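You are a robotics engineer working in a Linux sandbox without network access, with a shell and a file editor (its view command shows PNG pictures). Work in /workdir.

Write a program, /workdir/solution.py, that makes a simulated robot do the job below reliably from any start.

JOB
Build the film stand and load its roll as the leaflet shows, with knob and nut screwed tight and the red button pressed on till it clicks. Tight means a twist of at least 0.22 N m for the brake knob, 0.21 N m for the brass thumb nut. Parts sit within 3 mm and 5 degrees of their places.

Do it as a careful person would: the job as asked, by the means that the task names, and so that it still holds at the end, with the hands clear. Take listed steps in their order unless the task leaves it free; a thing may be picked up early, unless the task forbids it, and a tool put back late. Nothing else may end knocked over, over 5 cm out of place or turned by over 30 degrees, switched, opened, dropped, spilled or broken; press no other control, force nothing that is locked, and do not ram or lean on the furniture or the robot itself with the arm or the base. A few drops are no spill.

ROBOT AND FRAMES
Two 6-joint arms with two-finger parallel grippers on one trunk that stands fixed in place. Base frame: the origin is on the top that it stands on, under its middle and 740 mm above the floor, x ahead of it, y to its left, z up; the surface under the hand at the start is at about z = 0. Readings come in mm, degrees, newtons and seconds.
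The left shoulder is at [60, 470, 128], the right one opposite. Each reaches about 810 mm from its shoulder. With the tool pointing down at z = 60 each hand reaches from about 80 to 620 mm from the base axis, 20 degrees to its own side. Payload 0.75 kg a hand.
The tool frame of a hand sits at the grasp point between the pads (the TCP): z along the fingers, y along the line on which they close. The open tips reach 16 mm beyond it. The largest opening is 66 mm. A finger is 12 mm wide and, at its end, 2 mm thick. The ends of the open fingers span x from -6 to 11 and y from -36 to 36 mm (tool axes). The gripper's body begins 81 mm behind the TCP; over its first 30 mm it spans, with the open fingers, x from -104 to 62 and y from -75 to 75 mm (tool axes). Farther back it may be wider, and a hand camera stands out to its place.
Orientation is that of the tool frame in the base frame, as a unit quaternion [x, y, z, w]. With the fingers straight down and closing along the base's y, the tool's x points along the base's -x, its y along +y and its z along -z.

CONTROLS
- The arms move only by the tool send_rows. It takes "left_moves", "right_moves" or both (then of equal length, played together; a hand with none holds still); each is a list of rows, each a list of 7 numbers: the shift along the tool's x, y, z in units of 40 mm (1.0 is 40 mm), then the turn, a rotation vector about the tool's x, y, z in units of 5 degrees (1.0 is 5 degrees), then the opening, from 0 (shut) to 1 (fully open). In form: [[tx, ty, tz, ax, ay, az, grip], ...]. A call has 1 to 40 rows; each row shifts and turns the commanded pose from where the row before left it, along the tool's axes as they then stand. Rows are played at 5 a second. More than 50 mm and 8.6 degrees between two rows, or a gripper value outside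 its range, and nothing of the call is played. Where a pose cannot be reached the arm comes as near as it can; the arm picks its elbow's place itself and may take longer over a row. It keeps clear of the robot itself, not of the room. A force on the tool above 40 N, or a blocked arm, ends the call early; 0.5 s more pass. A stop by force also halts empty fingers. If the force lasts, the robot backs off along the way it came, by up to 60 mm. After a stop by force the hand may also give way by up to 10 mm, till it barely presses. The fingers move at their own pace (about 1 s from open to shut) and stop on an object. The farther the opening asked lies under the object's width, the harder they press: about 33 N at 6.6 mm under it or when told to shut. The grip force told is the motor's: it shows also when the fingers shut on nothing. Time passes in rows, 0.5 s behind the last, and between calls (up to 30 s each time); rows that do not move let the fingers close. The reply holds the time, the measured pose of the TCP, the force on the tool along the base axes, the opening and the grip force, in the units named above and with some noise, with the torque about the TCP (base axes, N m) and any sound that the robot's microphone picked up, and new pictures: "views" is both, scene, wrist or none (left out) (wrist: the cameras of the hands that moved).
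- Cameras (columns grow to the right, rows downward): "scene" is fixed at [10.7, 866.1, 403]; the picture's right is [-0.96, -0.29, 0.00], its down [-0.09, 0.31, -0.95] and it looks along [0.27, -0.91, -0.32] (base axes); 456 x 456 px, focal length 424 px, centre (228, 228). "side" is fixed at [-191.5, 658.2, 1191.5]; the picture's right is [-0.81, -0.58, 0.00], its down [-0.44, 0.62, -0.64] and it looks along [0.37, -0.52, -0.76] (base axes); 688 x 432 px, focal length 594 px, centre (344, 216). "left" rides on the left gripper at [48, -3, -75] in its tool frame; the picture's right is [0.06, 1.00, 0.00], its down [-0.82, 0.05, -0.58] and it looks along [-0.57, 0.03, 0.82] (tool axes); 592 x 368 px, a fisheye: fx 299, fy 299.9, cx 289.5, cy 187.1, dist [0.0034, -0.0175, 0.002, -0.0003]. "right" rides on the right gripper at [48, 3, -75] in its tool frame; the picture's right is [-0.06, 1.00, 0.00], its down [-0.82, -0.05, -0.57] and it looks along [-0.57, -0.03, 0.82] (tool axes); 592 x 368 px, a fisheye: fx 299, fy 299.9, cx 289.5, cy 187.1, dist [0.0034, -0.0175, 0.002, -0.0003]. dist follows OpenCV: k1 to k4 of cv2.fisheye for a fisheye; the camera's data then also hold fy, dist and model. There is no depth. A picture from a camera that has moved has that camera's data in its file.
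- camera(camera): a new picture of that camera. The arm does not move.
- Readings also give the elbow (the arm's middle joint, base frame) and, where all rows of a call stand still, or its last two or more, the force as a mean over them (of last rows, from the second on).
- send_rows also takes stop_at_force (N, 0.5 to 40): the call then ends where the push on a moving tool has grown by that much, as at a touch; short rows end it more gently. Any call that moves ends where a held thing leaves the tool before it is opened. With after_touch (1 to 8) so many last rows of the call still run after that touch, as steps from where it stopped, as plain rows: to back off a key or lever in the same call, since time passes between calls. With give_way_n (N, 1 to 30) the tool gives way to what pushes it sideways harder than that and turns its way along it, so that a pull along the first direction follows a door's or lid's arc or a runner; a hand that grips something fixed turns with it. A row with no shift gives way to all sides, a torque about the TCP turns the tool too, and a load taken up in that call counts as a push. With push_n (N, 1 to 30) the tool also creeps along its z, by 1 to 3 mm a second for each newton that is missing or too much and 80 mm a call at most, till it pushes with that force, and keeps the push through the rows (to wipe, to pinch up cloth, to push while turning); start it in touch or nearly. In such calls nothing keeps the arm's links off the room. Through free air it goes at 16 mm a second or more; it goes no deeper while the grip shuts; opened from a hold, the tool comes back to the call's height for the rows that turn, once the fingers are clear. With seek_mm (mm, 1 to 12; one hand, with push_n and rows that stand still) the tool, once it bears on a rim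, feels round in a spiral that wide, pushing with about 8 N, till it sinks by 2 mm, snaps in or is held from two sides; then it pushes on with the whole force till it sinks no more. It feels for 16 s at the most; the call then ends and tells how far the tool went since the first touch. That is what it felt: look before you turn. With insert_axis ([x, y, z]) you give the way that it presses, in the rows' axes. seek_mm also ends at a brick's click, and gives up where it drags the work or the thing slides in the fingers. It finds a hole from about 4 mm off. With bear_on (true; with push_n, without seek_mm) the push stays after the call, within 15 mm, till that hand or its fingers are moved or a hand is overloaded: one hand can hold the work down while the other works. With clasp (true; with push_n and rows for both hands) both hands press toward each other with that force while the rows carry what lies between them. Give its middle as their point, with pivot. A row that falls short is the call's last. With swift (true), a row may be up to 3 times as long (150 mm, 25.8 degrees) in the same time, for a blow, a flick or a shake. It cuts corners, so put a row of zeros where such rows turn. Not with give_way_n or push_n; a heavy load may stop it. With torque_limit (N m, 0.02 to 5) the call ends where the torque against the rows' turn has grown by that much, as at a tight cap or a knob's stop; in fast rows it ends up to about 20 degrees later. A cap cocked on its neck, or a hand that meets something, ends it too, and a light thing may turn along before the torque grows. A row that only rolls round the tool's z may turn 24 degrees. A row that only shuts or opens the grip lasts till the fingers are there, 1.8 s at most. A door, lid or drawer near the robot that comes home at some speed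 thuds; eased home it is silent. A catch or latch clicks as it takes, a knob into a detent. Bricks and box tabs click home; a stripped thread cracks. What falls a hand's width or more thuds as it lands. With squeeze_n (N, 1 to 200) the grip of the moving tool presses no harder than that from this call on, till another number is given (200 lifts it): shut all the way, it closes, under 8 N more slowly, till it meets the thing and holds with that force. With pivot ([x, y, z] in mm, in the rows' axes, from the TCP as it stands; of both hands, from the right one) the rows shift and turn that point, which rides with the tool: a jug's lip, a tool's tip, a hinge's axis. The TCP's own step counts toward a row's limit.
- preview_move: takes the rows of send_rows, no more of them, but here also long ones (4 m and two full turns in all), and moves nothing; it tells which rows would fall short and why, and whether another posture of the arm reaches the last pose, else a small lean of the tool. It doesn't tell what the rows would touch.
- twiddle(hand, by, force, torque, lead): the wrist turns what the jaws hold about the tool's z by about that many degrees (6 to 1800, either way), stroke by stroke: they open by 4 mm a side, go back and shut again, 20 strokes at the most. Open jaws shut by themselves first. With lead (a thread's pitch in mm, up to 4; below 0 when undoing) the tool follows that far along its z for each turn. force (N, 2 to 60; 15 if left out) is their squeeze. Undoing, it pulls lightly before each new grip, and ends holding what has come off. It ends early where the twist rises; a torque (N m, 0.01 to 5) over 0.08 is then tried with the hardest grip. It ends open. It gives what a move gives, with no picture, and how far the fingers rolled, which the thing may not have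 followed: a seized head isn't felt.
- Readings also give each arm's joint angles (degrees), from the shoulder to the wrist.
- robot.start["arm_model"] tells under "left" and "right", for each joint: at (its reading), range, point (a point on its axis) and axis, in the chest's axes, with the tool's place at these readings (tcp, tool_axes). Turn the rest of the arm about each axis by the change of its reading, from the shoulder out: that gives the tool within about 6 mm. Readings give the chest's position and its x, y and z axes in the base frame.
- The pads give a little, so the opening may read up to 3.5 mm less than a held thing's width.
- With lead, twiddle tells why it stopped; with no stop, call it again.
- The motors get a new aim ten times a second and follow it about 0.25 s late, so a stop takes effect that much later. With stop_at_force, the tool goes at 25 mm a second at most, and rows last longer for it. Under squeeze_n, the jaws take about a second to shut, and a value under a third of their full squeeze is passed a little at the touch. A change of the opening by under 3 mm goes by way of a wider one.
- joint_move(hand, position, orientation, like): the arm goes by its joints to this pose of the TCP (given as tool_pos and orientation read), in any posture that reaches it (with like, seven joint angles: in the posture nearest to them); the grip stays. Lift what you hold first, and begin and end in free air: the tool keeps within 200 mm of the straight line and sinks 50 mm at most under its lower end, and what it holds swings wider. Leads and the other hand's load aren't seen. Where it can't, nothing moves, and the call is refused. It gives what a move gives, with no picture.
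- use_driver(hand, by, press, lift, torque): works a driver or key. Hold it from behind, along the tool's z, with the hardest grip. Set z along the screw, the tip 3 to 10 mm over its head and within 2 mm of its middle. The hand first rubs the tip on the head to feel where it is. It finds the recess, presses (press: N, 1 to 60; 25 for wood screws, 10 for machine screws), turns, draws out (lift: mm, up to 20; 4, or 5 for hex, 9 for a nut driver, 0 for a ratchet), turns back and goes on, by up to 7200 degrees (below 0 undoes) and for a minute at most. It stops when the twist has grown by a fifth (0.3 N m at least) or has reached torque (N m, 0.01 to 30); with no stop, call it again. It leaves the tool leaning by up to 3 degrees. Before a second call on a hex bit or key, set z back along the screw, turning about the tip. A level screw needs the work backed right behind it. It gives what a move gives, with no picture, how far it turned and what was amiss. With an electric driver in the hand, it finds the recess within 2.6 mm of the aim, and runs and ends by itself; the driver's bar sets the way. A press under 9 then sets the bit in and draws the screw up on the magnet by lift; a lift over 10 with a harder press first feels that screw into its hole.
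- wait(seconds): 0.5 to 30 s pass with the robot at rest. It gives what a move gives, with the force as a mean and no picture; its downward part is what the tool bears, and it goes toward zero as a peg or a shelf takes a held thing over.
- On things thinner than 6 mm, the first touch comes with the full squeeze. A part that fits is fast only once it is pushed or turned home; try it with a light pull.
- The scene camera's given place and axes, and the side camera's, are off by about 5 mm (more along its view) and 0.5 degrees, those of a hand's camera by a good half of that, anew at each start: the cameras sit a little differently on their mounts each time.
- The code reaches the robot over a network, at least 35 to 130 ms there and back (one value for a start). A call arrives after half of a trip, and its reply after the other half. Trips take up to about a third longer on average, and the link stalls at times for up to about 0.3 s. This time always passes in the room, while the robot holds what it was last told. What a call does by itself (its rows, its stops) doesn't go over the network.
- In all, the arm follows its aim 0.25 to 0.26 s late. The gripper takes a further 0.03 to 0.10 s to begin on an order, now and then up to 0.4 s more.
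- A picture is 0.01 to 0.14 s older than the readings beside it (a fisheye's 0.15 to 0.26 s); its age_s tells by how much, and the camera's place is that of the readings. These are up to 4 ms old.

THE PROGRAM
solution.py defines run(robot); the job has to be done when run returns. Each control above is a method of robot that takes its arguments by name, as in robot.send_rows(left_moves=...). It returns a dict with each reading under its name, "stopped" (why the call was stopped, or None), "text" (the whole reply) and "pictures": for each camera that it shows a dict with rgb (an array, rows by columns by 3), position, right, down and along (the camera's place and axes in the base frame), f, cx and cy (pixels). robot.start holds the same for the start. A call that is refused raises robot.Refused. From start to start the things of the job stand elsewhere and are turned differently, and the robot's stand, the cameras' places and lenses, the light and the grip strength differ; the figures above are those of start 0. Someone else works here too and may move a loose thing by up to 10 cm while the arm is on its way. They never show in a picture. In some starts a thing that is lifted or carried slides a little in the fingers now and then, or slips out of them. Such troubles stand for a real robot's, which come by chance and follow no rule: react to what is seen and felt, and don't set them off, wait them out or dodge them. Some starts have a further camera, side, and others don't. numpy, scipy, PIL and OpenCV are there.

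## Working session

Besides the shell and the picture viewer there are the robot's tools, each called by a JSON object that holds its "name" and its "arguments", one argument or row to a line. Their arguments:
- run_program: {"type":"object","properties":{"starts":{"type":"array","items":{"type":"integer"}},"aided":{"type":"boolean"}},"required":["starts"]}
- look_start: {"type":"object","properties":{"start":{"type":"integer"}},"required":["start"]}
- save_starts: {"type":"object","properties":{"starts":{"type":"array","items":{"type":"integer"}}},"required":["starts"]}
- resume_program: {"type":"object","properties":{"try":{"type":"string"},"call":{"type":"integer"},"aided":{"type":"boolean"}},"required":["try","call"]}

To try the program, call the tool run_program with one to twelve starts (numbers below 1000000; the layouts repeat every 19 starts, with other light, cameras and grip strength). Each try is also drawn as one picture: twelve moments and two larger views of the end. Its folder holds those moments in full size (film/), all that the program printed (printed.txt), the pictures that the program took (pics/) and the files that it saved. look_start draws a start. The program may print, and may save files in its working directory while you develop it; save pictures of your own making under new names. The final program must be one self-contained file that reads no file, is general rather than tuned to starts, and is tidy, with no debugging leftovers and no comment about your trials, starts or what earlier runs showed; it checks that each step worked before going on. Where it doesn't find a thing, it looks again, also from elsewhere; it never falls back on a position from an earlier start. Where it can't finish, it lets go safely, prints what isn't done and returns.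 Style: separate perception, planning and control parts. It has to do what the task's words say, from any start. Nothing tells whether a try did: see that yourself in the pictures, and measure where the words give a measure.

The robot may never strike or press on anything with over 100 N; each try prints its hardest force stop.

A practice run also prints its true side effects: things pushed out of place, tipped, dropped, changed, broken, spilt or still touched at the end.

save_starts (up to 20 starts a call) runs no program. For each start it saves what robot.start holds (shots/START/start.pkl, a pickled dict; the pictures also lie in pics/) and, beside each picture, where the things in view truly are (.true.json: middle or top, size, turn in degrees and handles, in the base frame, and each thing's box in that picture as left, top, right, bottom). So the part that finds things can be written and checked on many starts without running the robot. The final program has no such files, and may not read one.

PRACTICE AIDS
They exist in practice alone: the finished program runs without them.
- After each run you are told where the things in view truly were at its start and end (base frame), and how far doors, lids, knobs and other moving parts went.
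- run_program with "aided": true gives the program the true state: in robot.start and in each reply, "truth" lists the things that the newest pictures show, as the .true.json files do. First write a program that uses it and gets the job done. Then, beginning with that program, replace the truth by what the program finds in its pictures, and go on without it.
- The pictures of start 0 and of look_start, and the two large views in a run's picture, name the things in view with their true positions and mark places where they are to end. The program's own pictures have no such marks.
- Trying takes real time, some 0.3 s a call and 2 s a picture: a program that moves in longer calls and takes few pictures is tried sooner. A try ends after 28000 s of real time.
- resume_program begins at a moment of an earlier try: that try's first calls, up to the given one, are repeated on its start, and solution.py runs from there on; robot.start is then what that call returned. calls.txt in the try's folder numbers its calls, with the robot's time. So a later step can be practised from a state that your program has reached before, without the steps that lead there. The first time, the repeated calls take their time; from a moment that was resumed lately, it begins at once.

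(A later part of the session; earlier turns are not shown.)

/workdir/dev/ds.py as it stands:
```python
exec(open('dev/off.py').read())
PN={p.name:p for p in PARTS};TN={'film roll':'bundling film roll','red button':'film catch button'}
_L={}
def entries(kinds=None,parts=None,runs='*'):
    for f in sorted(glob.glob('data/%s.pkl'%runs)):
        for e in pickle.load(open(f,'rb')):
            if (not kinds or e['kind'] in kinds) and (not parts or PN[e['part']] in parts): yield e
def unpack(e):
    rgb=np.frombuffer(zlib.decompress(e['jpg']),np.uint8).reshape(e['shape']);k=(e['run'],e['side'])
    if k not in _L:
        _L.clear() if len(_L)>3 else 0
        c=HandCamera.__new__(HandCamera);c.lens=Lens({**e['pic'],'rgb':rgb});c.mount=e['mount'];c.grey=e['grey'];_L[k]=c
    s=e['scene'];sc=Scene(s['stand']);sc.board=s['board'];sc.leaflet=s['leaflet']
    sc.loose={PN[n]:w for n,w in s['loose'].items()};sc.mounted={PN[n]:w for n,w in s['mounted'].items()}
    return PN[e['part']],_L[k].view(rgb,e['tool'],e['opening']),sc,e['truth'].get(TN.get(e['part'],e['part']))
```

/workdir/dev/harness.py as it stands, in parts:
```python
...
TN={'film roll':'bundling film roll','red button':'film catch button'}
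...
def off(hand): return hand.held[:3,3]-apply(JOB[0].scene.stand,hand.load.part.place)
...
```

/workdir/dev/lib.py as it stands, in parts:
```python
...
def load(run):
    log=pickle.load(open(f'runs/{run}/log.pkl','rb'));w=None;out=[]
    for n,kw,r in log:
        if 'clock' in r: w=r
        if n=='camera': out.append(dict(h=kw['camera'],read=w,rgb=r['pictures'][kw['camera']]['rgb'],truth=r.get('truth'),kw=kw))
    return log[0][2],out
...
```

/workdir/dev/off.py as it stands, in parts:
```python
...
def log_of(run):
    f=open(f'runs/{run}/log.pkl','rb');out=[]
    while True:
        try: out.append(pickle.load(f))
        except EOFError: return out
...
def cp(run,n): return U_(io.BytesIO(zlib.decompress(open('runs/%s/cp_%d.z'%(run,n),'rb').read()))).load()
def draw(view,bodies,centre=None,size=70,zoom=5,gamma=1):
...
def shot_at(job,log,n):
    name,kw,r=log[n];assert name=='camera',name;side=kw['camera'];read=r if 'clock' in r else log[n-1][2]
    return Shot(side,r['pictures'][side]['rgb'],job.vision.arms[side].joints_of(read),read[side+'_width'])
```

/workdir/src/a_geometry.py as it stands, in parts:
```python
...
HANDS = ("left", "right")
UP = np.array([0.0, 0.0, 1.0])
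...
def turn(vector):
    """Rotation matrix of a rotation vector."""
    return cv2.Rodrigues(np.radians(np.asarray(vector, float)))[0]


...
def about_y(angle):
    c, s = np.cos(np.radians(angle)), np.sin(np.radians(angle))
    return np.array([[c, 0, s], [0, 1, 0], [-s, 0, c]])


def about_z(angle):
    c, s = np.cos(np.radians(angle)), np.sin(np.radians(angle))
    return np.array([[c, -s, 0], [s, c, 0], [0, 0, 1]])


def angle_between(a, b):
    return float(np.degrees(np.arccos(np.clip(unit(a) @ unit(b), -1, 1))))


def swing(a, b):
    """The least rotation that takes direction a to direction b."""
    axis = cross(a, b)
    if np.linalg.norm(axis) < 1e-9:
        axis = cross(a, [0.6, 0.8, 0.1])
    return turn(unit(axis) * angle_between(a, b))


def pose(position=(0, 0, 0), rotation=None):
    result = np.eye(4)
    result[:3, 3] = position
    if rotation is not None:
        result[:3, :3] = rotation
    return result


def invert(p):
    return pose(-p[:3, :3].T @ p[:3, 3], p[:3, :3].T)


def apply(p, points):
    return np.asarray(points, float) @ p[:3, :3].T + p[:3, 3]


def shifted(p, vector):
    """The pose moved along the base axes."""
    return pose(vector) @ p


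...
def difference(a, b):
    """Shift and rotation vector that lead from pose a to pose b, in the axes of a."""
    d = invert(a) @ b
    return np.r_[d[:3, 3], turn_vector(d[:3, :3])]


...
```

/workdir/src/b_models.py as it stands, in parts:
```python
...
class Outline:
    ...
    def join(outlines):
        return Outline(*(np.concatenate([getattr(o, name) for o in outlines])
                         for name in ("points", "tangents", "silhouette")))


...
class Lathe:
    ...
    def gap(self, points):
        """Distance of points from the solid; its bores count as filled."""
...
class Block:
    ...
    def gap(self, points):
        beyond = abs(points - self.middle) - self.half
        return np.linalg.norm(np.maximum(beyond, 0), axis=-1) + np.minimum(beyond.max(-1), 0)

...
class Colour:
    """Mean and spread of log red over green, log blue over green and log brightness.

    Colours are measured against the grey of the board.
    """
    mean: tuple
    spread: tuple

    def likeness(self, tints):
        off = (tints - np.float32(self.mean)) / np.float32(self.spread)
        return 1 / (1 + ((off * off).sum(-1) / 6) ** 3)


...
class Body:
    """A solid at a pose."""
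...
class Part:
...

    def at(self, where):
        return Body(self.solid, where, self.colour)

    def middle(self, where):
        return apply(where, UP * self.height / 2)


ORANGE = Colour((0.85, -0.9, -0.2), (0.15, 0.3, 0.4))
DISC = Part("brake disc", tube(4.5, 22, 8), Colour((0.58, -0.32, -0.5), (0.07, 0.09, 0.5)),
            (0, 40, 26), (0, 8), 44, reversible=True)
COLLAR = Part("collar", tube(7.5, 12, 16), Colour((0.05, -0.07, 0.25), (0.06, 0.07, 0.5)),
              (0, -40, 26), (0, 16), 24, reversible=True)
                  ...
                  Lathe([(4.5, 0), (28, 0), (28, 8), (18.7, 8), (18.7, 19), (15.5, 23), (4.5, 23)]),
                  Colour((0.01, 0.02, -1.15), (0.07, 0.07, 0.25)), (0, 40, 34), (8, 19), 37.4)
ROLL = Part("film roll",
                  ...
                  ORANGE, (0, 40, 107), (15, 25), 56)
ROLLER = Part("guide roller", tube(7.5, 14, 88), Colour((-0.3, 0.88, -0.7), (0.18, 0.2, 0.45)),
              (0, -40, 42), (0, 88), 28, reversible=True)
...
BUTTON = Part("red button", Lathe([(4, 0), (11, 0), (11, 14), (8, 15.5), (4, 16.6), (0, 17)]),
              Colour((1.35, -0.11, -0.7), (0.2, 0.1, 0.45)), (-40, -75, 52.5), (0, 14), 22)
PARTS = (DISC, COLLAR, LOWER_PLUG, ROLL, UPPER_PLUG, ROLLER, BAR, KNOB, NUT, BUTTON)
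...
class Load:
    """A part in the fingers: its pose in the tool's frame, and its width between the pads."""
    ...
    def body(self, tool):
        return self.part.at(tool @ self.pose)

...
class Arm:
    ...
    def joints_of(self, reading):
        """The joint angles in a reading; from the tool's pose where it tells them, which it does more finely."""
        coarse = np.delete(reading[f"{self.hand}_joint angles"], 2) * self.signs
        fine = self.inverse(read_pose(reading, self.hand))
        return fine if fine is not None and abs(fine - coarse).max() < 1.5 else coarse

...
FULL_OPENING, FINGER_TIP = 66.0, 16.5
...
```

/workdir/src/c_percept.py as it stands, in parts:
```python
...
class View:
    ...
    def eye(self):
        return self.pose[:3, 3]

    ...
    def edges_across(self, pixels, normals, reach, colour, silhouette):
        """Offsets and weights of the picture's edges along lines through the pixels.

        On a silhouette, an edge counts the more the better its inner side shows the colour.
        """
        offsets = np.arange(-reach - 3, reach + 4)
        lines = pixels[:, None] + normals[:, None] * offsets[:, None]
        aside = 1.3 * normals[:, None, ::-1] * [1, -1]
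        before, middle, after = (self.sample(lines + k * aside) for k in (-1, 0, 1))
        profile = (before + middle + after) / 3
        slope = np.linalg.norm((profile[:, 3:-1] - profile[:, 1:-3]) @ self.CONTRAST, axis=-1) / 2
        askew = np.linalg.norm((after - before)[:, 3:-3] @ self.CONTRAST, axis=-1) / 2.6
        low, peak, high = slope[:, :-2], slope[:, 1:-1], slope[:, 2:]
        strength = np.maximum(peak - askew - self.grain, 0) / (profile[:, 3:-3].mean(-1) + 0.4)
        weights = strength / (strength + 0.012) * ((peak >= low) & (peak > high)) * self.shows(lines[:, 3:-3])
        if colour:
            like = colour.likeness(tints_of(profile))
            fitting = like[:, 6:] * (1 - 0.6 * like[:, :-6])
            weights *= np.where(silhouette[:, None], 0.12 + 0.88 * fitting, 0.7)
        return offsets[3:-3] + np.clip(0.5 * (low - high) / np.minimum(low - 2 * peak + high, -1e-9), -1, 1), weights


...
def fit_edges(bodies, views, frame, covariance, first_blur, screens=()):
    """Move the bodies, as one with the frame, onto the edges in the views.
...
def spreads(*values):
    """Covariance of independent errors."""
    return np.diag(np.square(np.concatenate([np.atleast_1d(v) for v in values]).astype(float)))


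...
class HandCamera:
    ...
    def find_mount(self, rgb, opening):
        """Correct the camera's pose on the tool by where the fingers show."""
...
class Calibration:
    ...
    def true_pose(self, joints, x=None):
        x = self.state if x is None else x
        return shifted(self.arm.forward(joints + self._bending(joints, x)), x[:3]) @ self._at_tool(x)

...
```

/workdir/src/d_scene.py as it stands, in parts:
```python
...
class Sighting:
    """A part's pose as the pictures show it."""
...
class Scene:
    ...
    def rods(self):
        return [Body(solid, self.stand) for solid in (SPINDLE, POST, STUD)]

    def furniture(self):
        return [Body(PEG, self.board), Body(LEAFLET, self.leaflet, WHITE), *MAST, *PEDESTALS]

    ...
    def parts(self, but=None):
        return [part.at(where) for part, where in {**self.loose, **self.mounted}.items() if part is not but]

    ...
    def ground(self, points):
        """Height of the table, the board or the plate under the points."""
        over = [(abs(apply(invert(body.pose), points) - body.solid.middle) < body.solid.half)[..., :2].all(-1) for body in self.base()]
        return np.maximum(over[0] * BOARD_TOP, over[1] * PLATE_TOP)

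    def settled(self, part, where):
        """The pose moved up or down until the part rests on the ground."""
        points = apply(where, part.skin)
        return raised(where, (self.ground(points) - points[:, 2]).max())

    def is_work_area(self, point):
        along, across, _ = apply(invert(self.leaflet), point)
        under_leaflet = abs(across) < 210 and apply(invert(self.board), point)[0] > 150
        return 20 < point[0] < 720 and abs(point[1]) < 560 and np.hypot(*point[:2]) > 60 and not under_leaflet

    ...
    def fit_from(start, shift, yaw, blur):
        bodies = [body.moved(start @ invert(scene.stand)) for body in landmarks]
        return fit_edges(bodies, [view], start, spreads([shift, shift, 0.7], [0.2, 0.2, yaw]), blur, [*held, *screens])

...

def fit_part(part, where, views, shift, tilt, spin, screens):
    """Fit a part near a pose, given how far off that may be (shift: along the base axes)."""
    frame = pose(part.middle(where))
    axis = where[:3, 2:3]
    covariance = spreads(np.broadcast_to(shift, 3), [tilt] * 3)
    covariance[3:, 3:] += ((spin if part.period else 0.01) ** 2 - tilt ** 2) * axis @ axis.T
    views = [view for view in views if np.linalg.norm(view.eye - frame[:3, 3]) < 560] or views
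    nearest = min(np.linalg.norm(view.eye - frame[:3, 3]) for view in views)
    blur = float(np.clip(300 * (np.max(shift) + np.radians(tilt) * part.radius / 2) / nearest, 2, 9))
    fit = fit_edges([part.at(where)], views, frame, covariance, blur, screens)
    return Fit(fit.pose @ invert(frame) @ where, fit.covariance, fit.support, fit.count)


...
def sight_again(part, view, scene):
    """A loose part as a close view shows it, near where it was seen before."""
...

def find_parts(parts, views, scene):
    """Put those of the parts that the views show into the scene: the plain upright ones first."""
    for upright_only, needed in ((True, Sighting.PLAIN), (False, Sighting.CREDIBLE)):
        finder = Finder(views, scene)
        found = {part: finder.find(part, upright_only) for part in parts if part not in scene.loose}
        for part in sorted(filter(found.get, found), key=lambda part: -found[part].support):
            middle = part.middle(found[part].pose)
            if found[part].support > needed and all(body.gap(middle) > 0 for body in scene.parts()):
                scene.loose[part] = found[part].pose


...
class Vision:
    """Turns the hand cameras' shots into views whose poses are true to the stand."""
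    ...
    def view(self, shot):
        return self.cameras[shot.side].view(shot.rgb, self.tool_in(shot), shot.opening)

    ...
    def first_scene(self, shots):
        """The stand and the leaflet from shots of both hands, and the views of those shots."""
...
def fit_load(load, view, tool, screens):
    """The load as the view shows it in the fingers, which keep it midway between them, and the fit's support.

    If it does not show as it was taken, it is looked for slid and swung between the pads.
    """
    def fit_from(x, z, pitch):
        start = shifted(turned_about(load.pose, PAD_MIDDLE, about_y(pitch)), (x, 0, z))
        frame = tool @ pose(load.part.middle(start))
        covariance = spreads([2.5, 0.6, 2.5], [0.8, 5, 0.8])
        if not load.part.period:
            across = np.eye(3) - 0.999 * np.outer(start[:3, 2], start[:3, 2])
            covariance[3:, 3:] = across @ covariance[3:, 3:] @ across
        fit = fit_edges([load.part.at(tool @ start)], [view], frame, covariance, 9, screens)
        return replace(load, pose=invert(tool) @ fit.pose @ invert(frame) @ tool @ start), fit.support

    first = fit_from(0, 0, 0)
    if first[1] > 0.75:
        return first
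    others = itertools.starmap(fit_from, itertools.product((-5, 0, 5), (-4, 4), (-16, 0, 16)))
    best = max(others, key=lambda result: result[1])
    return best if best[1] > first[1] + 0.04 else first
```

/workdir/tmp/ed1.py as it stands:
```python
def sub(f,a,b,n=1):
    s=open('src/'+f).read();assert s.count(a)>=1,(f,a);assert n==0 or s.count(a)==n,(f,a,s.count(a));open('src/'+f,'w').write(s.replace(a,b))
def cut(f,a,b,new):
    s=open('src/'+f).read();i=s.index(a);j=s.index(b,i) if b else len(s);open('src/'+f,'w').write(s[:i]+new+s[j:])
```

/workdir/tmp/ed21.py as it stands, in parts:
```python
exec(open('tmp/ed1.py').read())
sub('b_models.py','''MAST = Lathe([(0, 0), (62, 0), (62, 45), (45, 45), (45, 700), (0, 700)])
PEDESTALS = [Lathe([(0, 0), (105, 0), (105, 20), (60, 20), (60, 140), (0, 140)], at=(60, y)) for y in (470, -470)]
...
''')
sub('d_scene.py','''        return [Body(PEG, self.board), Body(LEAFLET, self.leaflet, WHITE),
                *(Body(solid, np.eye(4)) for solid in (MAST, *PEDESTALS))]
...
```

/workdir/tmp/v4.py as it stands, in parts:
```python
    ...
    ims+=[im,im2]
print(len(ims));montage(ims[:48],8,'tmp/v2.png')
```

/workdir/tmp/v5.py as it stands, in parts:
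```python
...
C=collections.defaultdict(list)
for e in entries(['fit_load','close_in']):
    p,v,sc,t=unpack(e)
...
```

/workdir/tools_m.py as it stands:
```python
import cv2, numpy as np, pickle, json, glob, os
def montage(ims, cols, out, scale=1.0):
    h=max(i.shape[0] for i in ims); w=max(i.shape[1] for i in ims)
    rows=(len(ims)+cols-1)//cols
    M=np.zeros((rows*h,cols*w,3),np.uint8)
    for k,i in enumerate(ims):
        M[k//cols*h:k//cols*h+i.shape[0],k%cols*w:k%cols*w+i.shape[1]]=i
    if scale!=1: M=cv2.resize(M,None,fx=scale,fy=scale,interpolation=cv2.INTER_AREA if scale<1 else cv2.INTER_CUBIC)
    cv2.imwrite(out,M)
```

```bash
cd /workdir && cat > tmp/v6.py <<'E'
exec(open('dev/off.py').read())
log=log_of('021_start10');job=cp('021_start10',79)
for n in (91,92,93,94,95,96,97,98,99,121,122,123):
    name,kw,r=log[n]
    if 'clock' not in r: continue
    q=job.vision.arms['left'].joints_of(r);T=job.vision.calibrations['left'].true_pose(q)
    print(n,name,len(kw.get('left_moves',[])),r['clock'],'q',q,'pos',T[:3,3]-job.scene.stand[:3,3],'z',T[:3,2],'F',r['left_wrist_force'],'T',r['left_wrist_torque'],r['left_width'],[ (t['centre'],t['tilt']) for t in r.get('truth') or [] if 'lower' in t['name']])
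print(log[97][2]['text'][:600]);print(np.array(log[97][1]['left_moves'])[:,:6]*[40,40,40,5,5,5])
E
python3 tmp/v6.py; grep -h "enter" runs/02[01]_*/trace.txt | sed 's/  */ /g' | awk '{print}' | grep "fit 117\|fit 125" | cut -c1-90
```

```text
92 send_rows 5 188.3 q [-57.35  39.35  40.36   5.11 101.3    3.41] pos [  3.1   37.   178.63] z [-0.    0.01 -1.  ] F [14.7, -24.2, 6.5] T [0.32, 0.07, 0.0] 35.2 [([354.0, 41.0, 165.0], 1)]
93 send_rows 5 189.9 q [-57.31  38.18  42.05   5.1  100.02   3.27] pos [  2.9   37.97 180.74] z [ 0. -0. -1.] F [15.0, -23.6, 7.0] T [0.32, 0.08, 0.06] 35.2 [([353.0, 42.0, 167.0], 0)]
94 send_rows 5 191.4 q [-57.29  38.83  41.06   5.11 100.84   3.86] pos [  3.25  37.89 179.83] z [-0.    0.01 -1.  ] F [15.2, -23.5, 6.2] T [0.3, 0.08, 0.04] 35.2 [([354.0, 42.0, 166.0], 0)]
95 send_rows 5 193.0 q [-57.37  39.13  40.27   5.27 101.31   3.43] pos [  3.39  37.22 181.19] z [ 0.    0.01 -1.  ] F [14.8, -23.1, 5.8] T [0.33, 0.02, 0.03] 35.2 [([354.0, 42.0, 168.0], 0)]
96 send_rows 8 195.4 q [-57.53  38.56  44.79   5.26  97.26   3.17] pos [  3.05  35.14 162.95] z [ 0.    0.01 -1.  ] F [14.3, -24.1, 5.0] T [0.21, 0.26, 0.01] 35.2 [([354.0, 40.0, 149.0], 0)]
97 send_rows 16 198.1 q [-57.56  33.76  54.34   5.27  88.41   3.24] pos [  2.13  36.07 157.5 ] z [ 0.04 -0.05 -1.  ] F [-0.1, 0.9, 0.5] T [-0.15, -0.15, -0.02] 35.2 [([353.0, 40.0, 144.0], 1)]
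98 joint_move 0 198.9 q [-57.62  33.68  54.48   5.37  88.41   3.18] pos [  1.71  36.38 157.47] z [ 0.04 -0.05 -1.  ] F [-4.1, 6.2, -3.0] T [-0.19, -0.29, 0.02] 35.2 [([353.0, 40.0, 144.0], 1)]
99 send_rows 5 200.5 q [-57.65  34.55  46.58   5.62  95.54   3.18] pos [  1.86  37.21 190.73] z [ 0.05 -0.05 -1.  ] F [-7.5, 11.4, -3.9] T [0.06, 0.02, -0.02] 35.2 [([353.0, 41.0, 177.0], 1)]
121 send_rows 5 233.5 q [-57.42  38.26  41.66   5.16 100.39 -11.79] pos [  2.17  37.65 182.02] z [ 0. -0. -1.] F [14.9, -23.6, 6.8] T [0.32, 0.04, 0.07] 35.0 [([353.0, 41.0, 168.0], 0)]
122 send_rows 8 235.7 q [-57.29  37.41  46.54   5.02  96.27 -11.43] pos [  2.92  37.75 164.53] z [ 0. -0. -1.] F [13.6, -22.1, 5.2] T [0.35, 0.07, 0.03] 35.0 [([353.0, 41.0, 151.0], 0)]
123 send_rows 16 239.5 q [-57.39  37.67  61.95   5.07  80.18 -11.27] pos [ 2.4  37.26 81.75] z [ 0.01 -0.01 -1.  ] F [1.1, -2.1, 4.1] T [0.23, 0.1, -0.02] 35.0 [([353.0, 40.0, 68.0], 1)]
clock: 198.1
left_tool_pos: [358.8, 34.1, 155.8]
left_orientation: [0.505, 0.861, 0.027, 0.048]
left_wrist_force: [-0.1, 0.9, 0.5]
left_wrist_torque: [-0.15, -0.15, -0.02]
left_width: 35.2
left_finger_force: 29.4
left_joint angles: [57.6, 33.8, 0.0, 54.3, -5.3, 88.5, -3.2]
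left_elbow: [175.9, 287.1, 344.0]
right_tool_pos: [323.4, -446.3, 260.5]
right_orientation: [0.028, 0.999, 0.01, -0.011]
right_wrist_force: [1.5, 0.0, 1.2]
right_wrist_torque: [0.02, 0.27, 0.05]
right_width: 33.8
right_finger_force: 0.0
right_joint angles: [4.2, -17.0, 0.0, 101.6, 1.2, 96.5, 7.5]
right_elbow: [29.0, -472.2, 
[[-1.35 -0.47  7.02 -0.02  0.24 -0.2 ]
 [-0.05 -0.49  5.69 -0.01 -0.02  0.13]
 [-0.04 -0.5   5.69 -0.01 -0.02  0.13]
 [-0.04 -0.51  5.7  -0.01 -0.02  0.59]
 [-0.04 -0.52  5.7  -0.   -0.02  0.12]
 [-0.03 -0.53  5.7  -0.   -0.02  0.12]
 [-0.03 -0.54  5.7   0.   -0.02  0.12]
 [-0.03 -0.54  5.7   0.   -0.02  0.12]
 [-0.02 -0.55  5.7   0.   -0.02  0.11]
 [ 0.48 -1.65 17.14  0.09  1.21  0.23]
 [-0.01 -0.56  5.71  0.01 -0.02  0.11]
 [-0.01 -0.57  5.71  0.01 -0.02  0.11]
 [-0.01 -0.57  5.71  0.01 -0.02  0.11]
 [-0.   -0.58  5.71  0.01 -0.02  0.11]
 [ 0.   -0.58  5.71  0.01 -0.02  0.1 ]
 [ 0.    0.    0.    0.    0.    0.  ]]
 enter n51 True off [ 0. -0.3 116.3] fit 125.2 F [ 12.3 -14.9 3.5]
 enter n99 True off [ 0.3 0.1 103.4] fit 117.2 F [ 14.9 -17.7 4.2]
 enter n51 True off [ 0.6 0.7 117.4] fit 125.2 F [ 0.3 -0.2 5.5]
 enter n98 True off [ -0.4 -0.8 106.6] fit 117.2 F [ 9.6 -17.2 2.9]
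 enter n48 True off [ 0.9 0.3 113.6] fit 125.2 F [ 6.8 -11.8 3. ]
 enter n92 True off [ 0.2 0.1 103.5] fit 117.2 F [ 10.3 -16.7 2.7]
 enter n65 True off [ 0.2 0.5 113.3] fit 125.2 F [ 12.9 -17.5 4. ]
 enter n108 True off [ 0.6 0.1 101.5] fit 117.2 F [ 13.9 -17.6 4.6]
 enter n48 True off [ 0.3 0.2 107.5] fit 125.2 F [ 12.7 -21. 3.7]
 enter n106 True off [-0.6 0.3 98.5] fit 117.2 F [ 13. -22.1 4.2]
 enter n49 True off [ 0.6 -0.3 111.4] fit 125.2 F [ 15.1 -21.5 5.1]
 enter n93 True off [ -0.1 -0.4 101.2] fit 117.2 F [ 15.2 -21. 4.6]
 enter n51 True off [ -0.5 0.3 114. ] fit 125.2 F [ 9.1 -15.1 3.3]
 enter n101 True off [ 0.6 -0. 108.9] fit 117.2 F [ 8.4 -13.6 2.8]
 enter n49 True off [ -0.6 -0.4 113.8] fit 125.2 F [ 1.9 -1.9 5.1]
 enter n100 True off [ -0.4 -0.3 105.2] fit 117.2 F [ 11.7 -15.3 3.4]
 enter n48 True off [ 0.4 -0.6 113. ] fit 125.2 F [ 1.1 -0.3 5.2]
 enter n96 True off [ 0.8 -1. 103.8] fit 117.2 F [ 14.3 -24.1 5. ]
 enter n122 True off [ 0.5 0.4 105.7] fit 117.2 F [ 13.6 -22.1 5.2]
 enter n48 True off [ 0. -0.7 115.1] fit 125.2 F [ 10.5 -12.3 4.7]
 enter n100 True off [-0.2 0.4 52.8] fit 117.2 F [ 2.7 -3.5 4.2]
 enter n57 True off [ -0.4 -0.1 113.1] fit 125.2 F [ 15.4 -22.1 5.5]
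 enter n106 True off [ 0.3 -0.1 103.3] fit 117.2 F [ 14.8 -21.6 5. ]
 enter n54 True off [ 0.5 -0.1 113.6] fit 125.2 F [ 14.8 -20.4 5.2]
 enter n111 True off [-0.2 -0.4 49.7] fit 117.2 F [-6.6 8.3 -1.7]
 enter n66 True off [ 0.4 -0.3 121.3] fit 125.2 F [ 7.1 -10.6 6. ]
 enter n111 True off [ -0.1 -0.1 104.2] fit 117.2 F [ 0.4 -1.7 5.3]
 enter n53 True off [ -0.1 -0.1 109.1] fit 125.2 F [-7.6 9.1 -6. ]
 enter n104 True off [ -0.3 0.9 106.6] fit 117.2 F [ 0. -2. 5.6]
 enter n66 True off [ 0.6 0.1 113.5] fit 125.2 F [ 1.1 -1.9 4.6]
 enter n113 True off [ 0.1 0.6 104.7] fit 117.2 F [ 15.2 -22.8 4.6]
 enter n51 True off [ 0.5 -0.6 115.8] fit 125.2 F [ 12.1 -17.8 4.6]
 enter n109 True off [ 0.9 0.6 104.7] fit 117.2 F [ 15.9 -22.1 4.9]
```

```bash
cd /workdir && cat > tmp/ed22.py <<'E'
exec(open('tmp/ed1.py').read())
sub('b_models.py','''    Colours are measured against the grey of the board.
    """
    mean: tuple
    spread: tuple
''','''    Colours are measured against the grey of the board. An edge of another colour still counts by `stray`.
    """
    mean: tuple
    spread: tuple
    stray: float = 0.12
''')
sub('c_percept.py','0.12 + 0.88 * fitting','colour.stray + (1 - colour.stray) * fitting')
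sub('b_models.py','''    def at(self, where):
        return Body(self.solid, where, self.colour)
''','''    def at(self, where, stray=Colour.stray):
        return Body(self.solid, where, replace(self.colour, stray=stray))
''')
sub('b_models.py','Colour((0.85, -0.9, -0.2), (0.15, 0.3, 0.4))','Colour((0.87, -0.8, -0.25), (0.18, 0.32, 0.45))')
sub('b_models.py','Colour((0.58, -0.32, -0.5), (0.07, 0.09, 0.5))','Colour((0.6, -0.32, -0.5), (0.07, 0.09, 0.5))')
sub('b_models.py','Colour((0.05, -0.07, 0.25), (0.06, 0.07, 0.5))','Colour((0.06, -0.08, 0.3), (0.06, 0.07, 0.5))')
sub('b_models.py','Colour((0.01, 0.02, -1.15), (0.07, 0.07, 0.25))','Colour((0.01, 0.02, -1.12), (0.07, 0.07, 0.28))')
sub('b_models.py','Colour((-0.3, 0.88, -0.7), (0.18, 0.2, 0.45))','Colour((-0.17, 0.72, -0.55), (0.2, 0.24, 0.45))')
sub('b_models.py','Colour((1.35, -0.11, -0.7), (0.2, 0.1, 0.45))','Colour((1.37, -0.08, -0.95), (0.22, 0.1, 0.55))')
sub('d_scene.py','fit_edges([load.part.at(tool @ start)]','fit_edges([load.part.at(tool @ start, stray=0.4)]')
cut('d_scene.py','    first = fit_from(0, 0, 0)',None,'''    best = fit_from(0, 0, 0)
    for pitches, enough, gain in (((0,), 0.8, 0.05), ((-16, 16), 0.62, 0.15)):
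        if best[1] < enough:
            other = max(itertools.starmap(fit_from, itertools.product((-5, 0, 5), (-4, 4), pitches)), key=lambda result: result[1])
            best = other if other[1] > best[1] + gain else best
    return best
''')
sub('d_scene.py','it is looked for slid and swung between the pads.','it is looked for slid between the pads, and then swung as well.')
E
python3 tmp/ed22.py; cat > tmp/v7.py <<'E'
exec(open('dev/ds.py').read())
import collections
S=collections.defaultdict(list)
for e in entries(['fit_load']):
    p,v,sc,t=unpack(e);l=Load(p,e['load'],e['width'])
    r,s=fit_load(l,v,e['tool'],sc.rods());w=e['tool']@r.pose;d=difference(e['load'],r.pose);tl=angle_between(w[:3,2],UP);S[p].append(s)
    dd=np.linalg.norm(p.middle(r.pose)-p.middle(e['result']));mv=p.middle(r.pose)-p.middle(e['load'])
    if t and (abs(tl-t['tilt'])>3.5 and abs(180-tl-t['tilt'])>3.5 or np.linalg.norm(d[3:])>4 or s<.72 or dd>.7 or np.linalg.norm(mv)>3.5): print(e['run'],e['n'],p.name,'s%.2f>%.2f'%(e['support'],s),'est %.0f true %d'%(tl,t['tilt']),mv,d[3:],'vs old %.1f'%dd)
for p in PARTS: print(p.name,np.percentile(S[p],[0,10,50]))
E
python3 tmp/v7.py
```

```text
020_start2 506 red button s0.80>0.94 est 1 true 1 [-0.27 -0.08 -1.81] [ 0.07 -0.44 -0.  ] vs old 1.3
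020_start2 510 red button s0.83>0.97 est 0 true 16 [-0.27  0.03  0.54] [-0.01 -0.23 -0.  ] vs old 0.1
021_start12 214 bridge bar s0.74>0.83 est 1 true 1 [ 0.03 -0.11 -2.32] [-0.05 -0.09 -0.07] vs old 0.9
021_start12 542 red button s0.83>0.90 est 1 true 0 [ 0.29  0.05 -0.51] [0.01 0.23 0.  ] vs old 1.5
021_start12 545 red button s0.95>0.99 est 0 true 15 [-0.95  0.12  2.72] [ 0.03  0.18 -0.  ] vs old 0.1
021_start12 555 red button s0.97>0.99 est 0 true 15 [-0.16 -0.01  0.35] [-0.01 -0.17 -0.  ] vs old 0.0
021_start14 369 brass thumb nut s0.75>0.79 est 0 true 0 [ 0.17 -0.04 -0.85] [-0.    0.05  0.  ] vs old 5.8
021_start14 372 brass thumb nut s0.73>0.74 est 1 true 15 [-0.09  0.01  0.26] [-0.02 -0.77 -0.  ] vs old 0.0
021_start14 382 brass thumb nut s0.70>0.72 est 1 true 15 [ 0.04 -0.04 -0.08] [ 0.05  0.47 -0.  ] vs old 0.0
021_start15 203 bridge bar s0.61>0.69 est 1 true 1 [ 0.03 -0.08 -2.06] [-0.59 -0.09 -0.27] vs old 0.0
021_start15 433 brass thumb nut s0.72>0.81 est 0 true 1 [ 0.09 -0.   -0.46] [ 0.02 -0.47 -0.  ] vs old 6.5
021_start15 436 brass thumb nut s0.70>0.72 est 1 true 16 [ 0.07 -0.09 -0.28] [-0.1   0.42 -0.  ] vs old 0.0
021_start15 443 brass thumb nut s0.72>0.74 est 1 true 15 [ 0.16  0.09 -0.23] [-0.09  0.22 -0.  ] vs old 0.0
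021_start8 84 collar s0.65>0.70 est 1 true 1 [ 0.63  0.03 -0.74] [ 0.02  0.63 -0.  ] vs old 0.0
brake disc [0.9  0.92 0.94]
collar [0.7  0.78 0.84]
lower core plug [0.75 0.76 0.8 ]
film roll [0.81 0.82 0.85]
upper core plug [0.9  0.93 0.96]
guide roller [0.77 0.94 0.97]
bridge bar [0.69 0.78 0.82]
brake knob [0.82 0.9  0.93]
brass thumb nut [0.72 0.74 0.86]
red button [0.9  0.92 0.97]
```

```bash
cd /workdir && cat > tmp/v8.py <<'E'
exec(open('dev/ds.py').read())
import collections
S=collections.defaultdict(list);ims=[]
for e in entries(['close_in']):
    p,v,sc,t=unpack(e);w=sc.loose[p]
    s=sight_again(p,v,sc);tl=angle_between(s.pose[:3,2],UP);there=t and np.linalg.norm(p.middle(w)-t['centre'])<16
    S[p,bool(there)].append(s.support)
    if there and (s.support<.72 or min(abs(tl-t['tilt']),abs(180-tl-t['tilt']))>4) or not there and s.support>.5:
        print(e['run'],e['n'],p.name,'there' if there else 'GONE','s%.2f'%s.support,'est %.0f true %d'%(tl,t['tilt']),p.middle(s.pose)-p.middle(w),p.middle(s.pose)-t['centre'])
        z=int(max(p.radius,p.height/2)*2.6*300/np.linalg.norm(v.eye-p.middle(w)));im=cv2.resize(draw(v,[p.at(s.pose)],p.middle(s.pose),z,3,gamma=.7),(260,260),interpolation=cv2.INTER_AREA)
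        cv2.putText(im,'%s %d %.2f'%(e['run'][2:].replace('start',''),e['n'],s.support),(2,12),0,.45,(255,255,255));ims.append(im)
for k in S: print(k[0].name,k[1],len(S[k]),np.percentile(S[k],[0,10,50,100]))
montage(ims[:30],6,'tmp/v2.png')
E
python3 tmp/v8.py
```

```text
020_start1 232 bridge bar there s0.71 est 0 true 0 [-0.07 -0.52 -1.23] [ 7.59  2.09 -0.82]
020_start7 402 brass thumb nut there s0.45 est 154 true 180 [ 2.42 -2.13 -6.6 ] [ 6.93  0.35 -0.81]
020_start7 421 brass thumb nut there s0.71 est 90 true 90 [-2.76 -2.64 -0.82] [ 1.52  1.7  -1.12]
021_start10 83 lower core plug there s0.70 est 21 true 21 [-0.23 -0.13  0.99] [ 1.41 -1.92  1.04]
021_start15 368 brass thumb nut there s0.96 est 8 true 0 [ 0.68  1.18 -2.24] [ 0.48  6.86 -1.89]
021_start15 374 brass thumb nut there s0.96 est 8 true 0 [ 0.58  1.17 -1.9 ] [ 0.66  6.67 -2.01]
021_start15 380 brass thumb nut there s0.97 est 9 true 0 [ 0.4   1.7  -2.21] [ 0.54  6.95 -2.37]
021_start15 386 brass thumb nut there s0.97 est 8 true 0 [ 0.34  1.4  -1.57] [ 0.58  6.68 -1.91]
021_start15 392 brass thumb nut there s0.97 est 9 true 0 [ 0.46  1.37 -1.93] [ 0.5   6.81 -2.09]
021_start15 398 brass thumb nut there s0.95 est 9 true 0 [ 0.54  1.48 -2.11] [ 0.68  6.84 -2.31]
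021_start15 404 brass thumb nut there s0.96 est 8 true 0 [ 0.43  1.3  -1.89] [ 0.57  6.71 -2.05]
021_start15 410 brass thumb nut there s0.99 est 9 true 0 [ 0.37  1.49 -2.09] [ 0.48  6.91 -2.23]
021_start15 416 brass thumb nut there s0.97 est 8 true 0 [ 0.24  1.41 -1.62] [ 0.43  6.65 -1.88]
021_start15 422 brass thumb nut there s0.97 est 8 true 0 [ 0.37  1.28 -1.77] [ 0.52  6.7  -2.02]
021_start3 215 bridge bar there s0.47 est 20 true 7 [-1.17 -0.63 -2.45] [ 0.17 -0.81  1.78]
021_start8 122 film roll there s0.72 est 0 true 0 [-0.07  0.38  0.77] [2.28 1.31 0.98]
021_start9 180 guide roller there s0.22 est 16 true 0 [-3.76  4.76  2.5 ] [8.82 1.4  0.68]
021_start9 183 guide roller GONE s0.97 est 0 true 0 [ 10.92 -14.48  -3.22] [-2.81  3.17 -0.41]
021_start9 200 guide roller there s0.63 est 0 true 0 [-14.67   4.84   1.42] [-2.27  1.89  0.25]
021_start9 203 guide roller GONE s0.74 est 0 true 0 [13.78 -8.69  0.61] [-1.61  1.63 -0.55]
021_start9 214 guide roller there s0.23 est 17 true 0 [-4.71  4.61  5.23] [ 1.54 -9.43  1.77]
021_start9 217 guide roller GONE s0.68 est 0 true 0 [ -7.41 -16.82  -3.11] [-2.2   1.92 -0.38]
021_start9 220 guide roller there s0.66 est 0 true 0 [10.84  5.75 -0.69] [-1.88  2.28 -0.06]
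021_start9 223 guide roller GONE s0.87 est 0 true 0 [-11.32  -9.38  -1.34] [-0.66  2.53 -0.48]
021_start9 234 guide roller there s0.31 est 17 true 0 [-2.97  6.34  4.26] [ 2.67 -7.17  1.49]
021_start9 282 guide roller GONE s0.97 est 0 true 0 [ -0.9  -15.39  -2.64] [-2.2   3.24  0.02]
021_start9 367 guide roller GONE s0.59 est 29 true 0 [ 1.29  2.47 -0.84] [-11.98  27.51  -3.76]
brake disc True 14 [0.93 0.95 0.96 0.99]
collar True 18 [0.75 0.85 0.88 0.97]
lower core plug True 15 [0.7  0.77 0.81 0.88]
film roll True 14 [0.72 0.82 0.89 0.96]
upper core plug True 19 [0.78 0.88 0.97 1.  ]
guide roller True 21 [0.22 0.31 0.96 0.99]
bridge bar True 17 [0.47 0.73 0.92 0.99]
brake knob True 13 [0.86 0.9  0.94 0.95]
brass thumb nut True 39 [0.45 0.77 0.83 0.99]
red button True 13 [0.91 0.93 0.96 1.  ]
upper core plug False 3 [0.01 0.01 0.04 0.21]
collar False 2 [0.02 0.03 0.07 0.13]
brass thumb nut False 2 [0.   0.01 0.01 0.02]
brake knob False 2 [0.04 0.04 0.04 0.05]
brake disc False 1 [0.04 0.04 0.04 0.04]
guide roller False 18 [0.03 0.04 0.25 0.97]
```

View /workdir/tmp/v2.png

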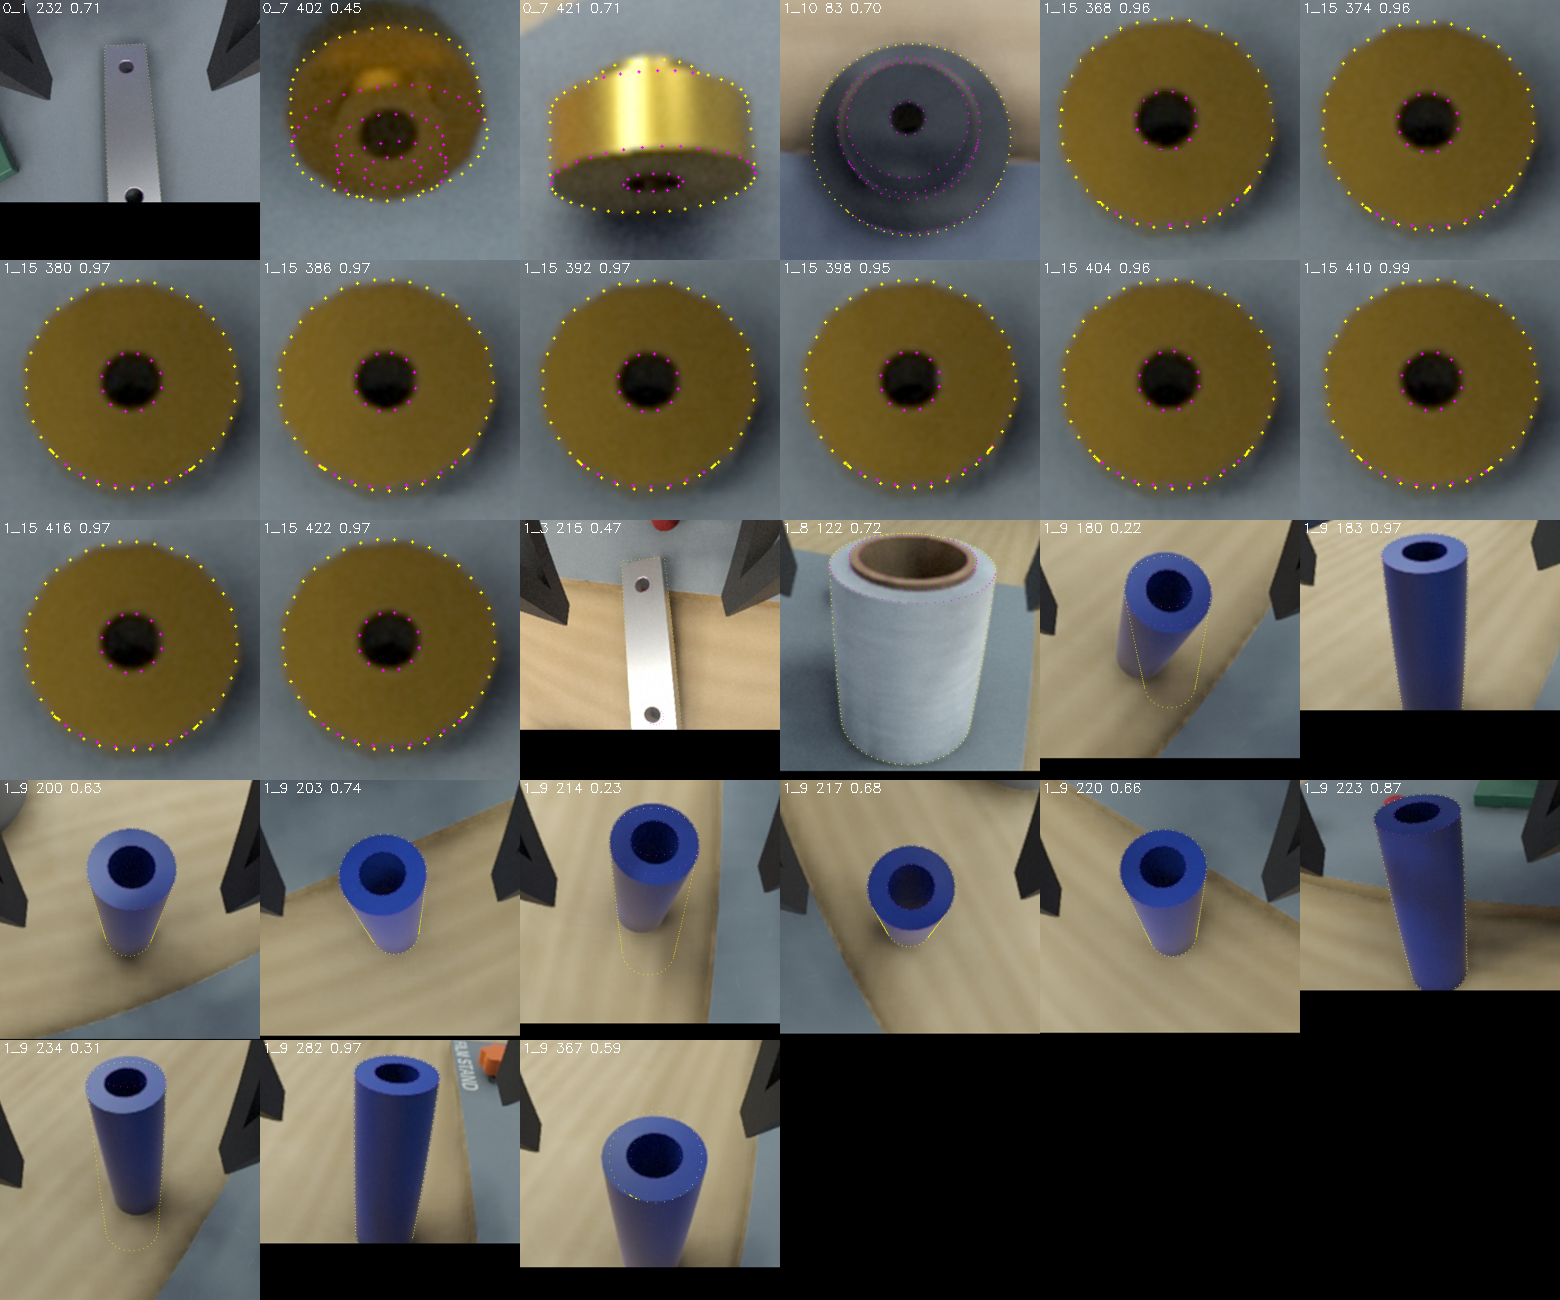

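```bash
cd /workdir && cat > tmp/ed23.py <<'E'
exec(open('tmp/ed1.py').read())
sub('d_scene.py','''    def is_work_area(self, point):
''','''    def at_rest(self, part, where):
        """The pose into which the part would tip from that one, its middle sinking straight down."""
        middle, rotation = part.middle(where), where[:3, :3]
        points = part.skin - UP * part.height / 2

        def heights(rotations):
            turned = points @ rotations.transpose(0, 2, 1)
            return (self.ground(middle + turned) - turned[..., 2]).max(1)

        for angle in (8, 3, 1):
            tips = np.array([np.eye(3), *(turn(about_z(yaw)[0] * angle) for yaw in range(0, 360, 15))])
            effort = np.r_[0, np.full(24, 0.04 * angle)]
            while best := (heights(tips @ rotation) + effort).argmin():
                rotation = tips[best] @ rotation
        if abs(rotation[2, 2]) > np.cos(np.radians(2.5)):
            rotation = swing(rotation[:, 2], UP * np.sign(rotation[2, 2])) @ rotation
        return self.settled(part, pose(middle, rotation) @ invert(part.to_middle))

    def is_work_area(self, point):
''')
cut('d_scene.py','def fit_part(part, where','def find_parts(parts','''def fit_part(part, where, views, shift, tilt, spin, screens, stray=Colour.stray):
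    """Fit a part near a pose, given how far off that may be (shift: along the base axes)."""
    frame = pose(part.middle(where))
    axis = where[:3, 2:3]
    covariance = spreads(np.broadcast_to(shift, 3), [tilt] * 3)
    covariance[3:, 3:] += ((spin if part.period else 0.01) ** 2 - tilt ** 2) * axis @ axis.T
    views = [view for view in views if np.linalg.norm(view.eye - frame[:3, 3]) < 560] or views
    nearest = min(np.linalg.norm(view.eye - frame[:3, 3]) for view in views)
    blur = float(np.clip(300 * (np.max(shift) + np.radians(tilt) * part.radius / 2) / nearest, 2, 9))
    fit = fit_edges([part.at(where, stray)], views, frame, covariance, blur, screens)
    return Sighting(fit.pose @ invert(frame) @ where, fit.support, fit.count)


def sight(part, where, views, scene, shift, tilt, stray=Colour.stray):
    """Fit a loose part near a pose, first freely and then at rest. A pose in which nothing would hold it up counts less."""
    screens = scene.rods() + scene.furniture() + scene.parts(but=part)
    free = fit_part(part, where, views, shift, tilt, 12, screens, stray)
    middle = part.middle(free.pose)
    ray = min((middle - view.eye for view in views), key=np.linalg.norm)
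    resting = free.pose
    for _ in range(2):
        resting = scene.at_rest(part, resting)
        resting = shifted(resting, middle + ray / min(ray[2], -1) * (part.middle(resting) - middle)[2] - part.middle(resting))
    at_rest = fit_part(part, resting, views, (2, 2, 0.7), 0.3 if abs(resting[2, 2]) > 0.999 else 2, 5, screens, stray)
    propped = any(body.gap(apply(free.pose, part.skin)).min() < 3 for body in screens)
    hovering = free.pose[2, 3] - scene.settled(part, free.pose)[2, 3]
    free.support -= (0.07 if propped else 0.22) + (0 if abs(hovering) < 4 else 0.1 if -7 < hovering < 25 else 0.4)
    sighting = max(at_rest, free, key=lambda sighting: sighting.support)
    if part.reversible and sighting.pose[2, 2] < 0:
        sighting.pose = sighting.pose @ pose(UP * part.height, about_y(180))
    return sighting


def sight_again(part, view, scene):
    """A loose part as a close view shows it, near where it was seen before."""
    where = scene.loose[part]
    sightings = [sight(part, where, [view], scene, 5, 6, Colour.LENIENT)]
    if sightings[0].support < 0.85:
        sightings += [sight(part, shifted(where, (x, y, 0)), [view], scene, 2, 2, Colour.LENIENT)
                      for x, y in itertools.product((-4, 0, 4), repeat=2)]
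    return max(sightings, key=lambda sighting: sighting.support)


''')
sub('b_models.py','''    mean: tuple
    spread: tuple
''','''    LENIENT = 0.4
    mean: tuple
    spread: tuple
''')
sub('d_scene.py','stray=0.4)','Colour.LENIENT)')
E
python3 tmp/ed23.py; time python3 tmp/v8.py
```

```text
021_start9 180 guide roller there s0.12 est 90 true 0 [ -2.39  10.77 -28.26] [ 10.19   7.41 -30.08]
021_start9 183 guide roller GONE s0.99 est 0 true 0 [ 10.92 -14.47  -3.22] [-2.81  3.18 -0.41]
021_start9 200 guide roller there s0.28 est 0 true 0 [-8.29  4.78  0.81] [ 4.11  1.83 -0.37]
021_start9 203 guide roller GONE s0.94 est 0 true 0 [13.78 -8.69  0.6 ] [-1.61  1.63 -0.55]
021_start9 214 guide roller there s0.27 est 0 true 0 [-6.26  9.07  3.5 ] [-0.02 -4.97  0.03]
021_start9 223 guide roller GONE s0.89 est 0 true 0 [-11.3   -9.37  -1.35] [-0.65  2.55 -0.49]
021_start9 282 guide roller GONE s0.98 est 0 true 0 [ -0.9  -15.37  -2.65] [-2.2   3.25  0.01]
brake disc True 15 [0.76 0.94 0.96 0.99]
collar True 19 [0.84 0.88 0.91 0.98]
lower core plug True 16 [0.74 0.78 0.84 0.89]
film roll True 29 [0.74 0.79 0.8  0.99]
upper core plug True 19 [0.75 0.87 0.97 1.  ]
guide roller True 21 [0.12 0.28 0.97 0.99]
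bridge bar True 17 [0.78 0.91 0.98 1.  ]
brake knob True 13 [0.91 0.92 0.95 0.99]
brass thumb nut True 39 [0.78 0.81 0.86 0.97]
red button True 13 [0.93 0.94 0.96 1.  ]
upper core plug False 3 [0.01 0.02 0.07 0.26]
collar False 2 [0.02 0.03 0.08 0.14]
brass thumb nut False 2 [0.01 0.01 0.04 0.07]
brake knob False 2 [0.1  0.11 0.13 0.17]
brake disc False 1 [0.09 0.09 0.09 0.09]
guide roller False 18 [0.06 0.07 0.15 0.99]
real	0m34.093s
user	0m33.622s
sys	0m0.168s
```

```bash
cd /workdir && cat > tmp/v9.py <<'E'
exec(open('dev/ds.py').read())
for run in sys.argv[1:]:
    n0=min(int(f.split('_')[-1][:-2]) for f in glob.glob(f'runs/{run}/cp_*.z'))
    f=open(f'runs/{run}/log.pkl','rb');log=[pickle.load(f) for _ in range(n0+1)];st=log[0][2]
    class J: vision=Vision(st)
    truth={t['name']:t for e in log for t in e[2].get('truth') or []}
    for s in HANDS: J.vision.cameras[s].find_mount(st['pictures'][s]['rgb'],FULL_OPENING)
    shots=[shot_at(J,log,n) for n,e in enumerate(log) if e[0]=='camera'];t0=time.time()
    sc,views=J.vision.first_scene(shots[:10]);find_parts(PARTS,views,sc);o=[]
    off=np.array(truth['film stand base']['centre'])[:2]-sc.stand[:2,3]
    for p in PARTS:
        t=truth[TN.get(p.name,p.name)]
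        if p not in sc.loose: o.append('%s MISSING %s t%d'%(p.name,t['centre'],t['tilt']));continue
        w=sc.loose[p];d=p.middle(w)-t['centre']+np.r_[off,0];tl=angle_between(w[:3,2],UP)
        if np.linalg.norm(d)>5 or abs(tl-t['tilt'])>4: o.append('%s d%s t%.0f/%d'%(p.name,d.round(),tl,t['tilt']))
    print(run,len(shots),'%.0fs'%(time.time()-t0),'; '.join(o),flush=True)
E
export OMP_NUM_THREADS=1 OPENBLAS_NUM_THREADS=1; python3 tmp/v9.py 021_start{3,4,8,9,10,12,14,15} > tmp/h1.txt 2>&1 & timeout 560 python3 tmp/v9.py 020_start{0,1,2,5,6,7,11,13}; wait; cat tmp/h1.txt
```

```text
020_start0 10 49s 
020_start1 10 38s bridge bar d[318. 375.  -3.] t80/0
020_start2 10 28s 
020_start5 10 15s 
020_start6 10 15s 
020_start7 10 33s brass thumb nut d[ 5. -2. -0.] t0/0
020_start11 10 51s 
020_start13 10 34s 
021_start3 10 54s 
021_start4 10 36s 
021_start8 10 15s 
021_start9 10 32s 
021_start10 10 42s brake knob d[ 0. -1. -4.] t0/36
021_start12 10 25s brake disc d[ 4.  1. -3.] t7/0
021_start14 12 33s 
021_start15 10 51s 
```

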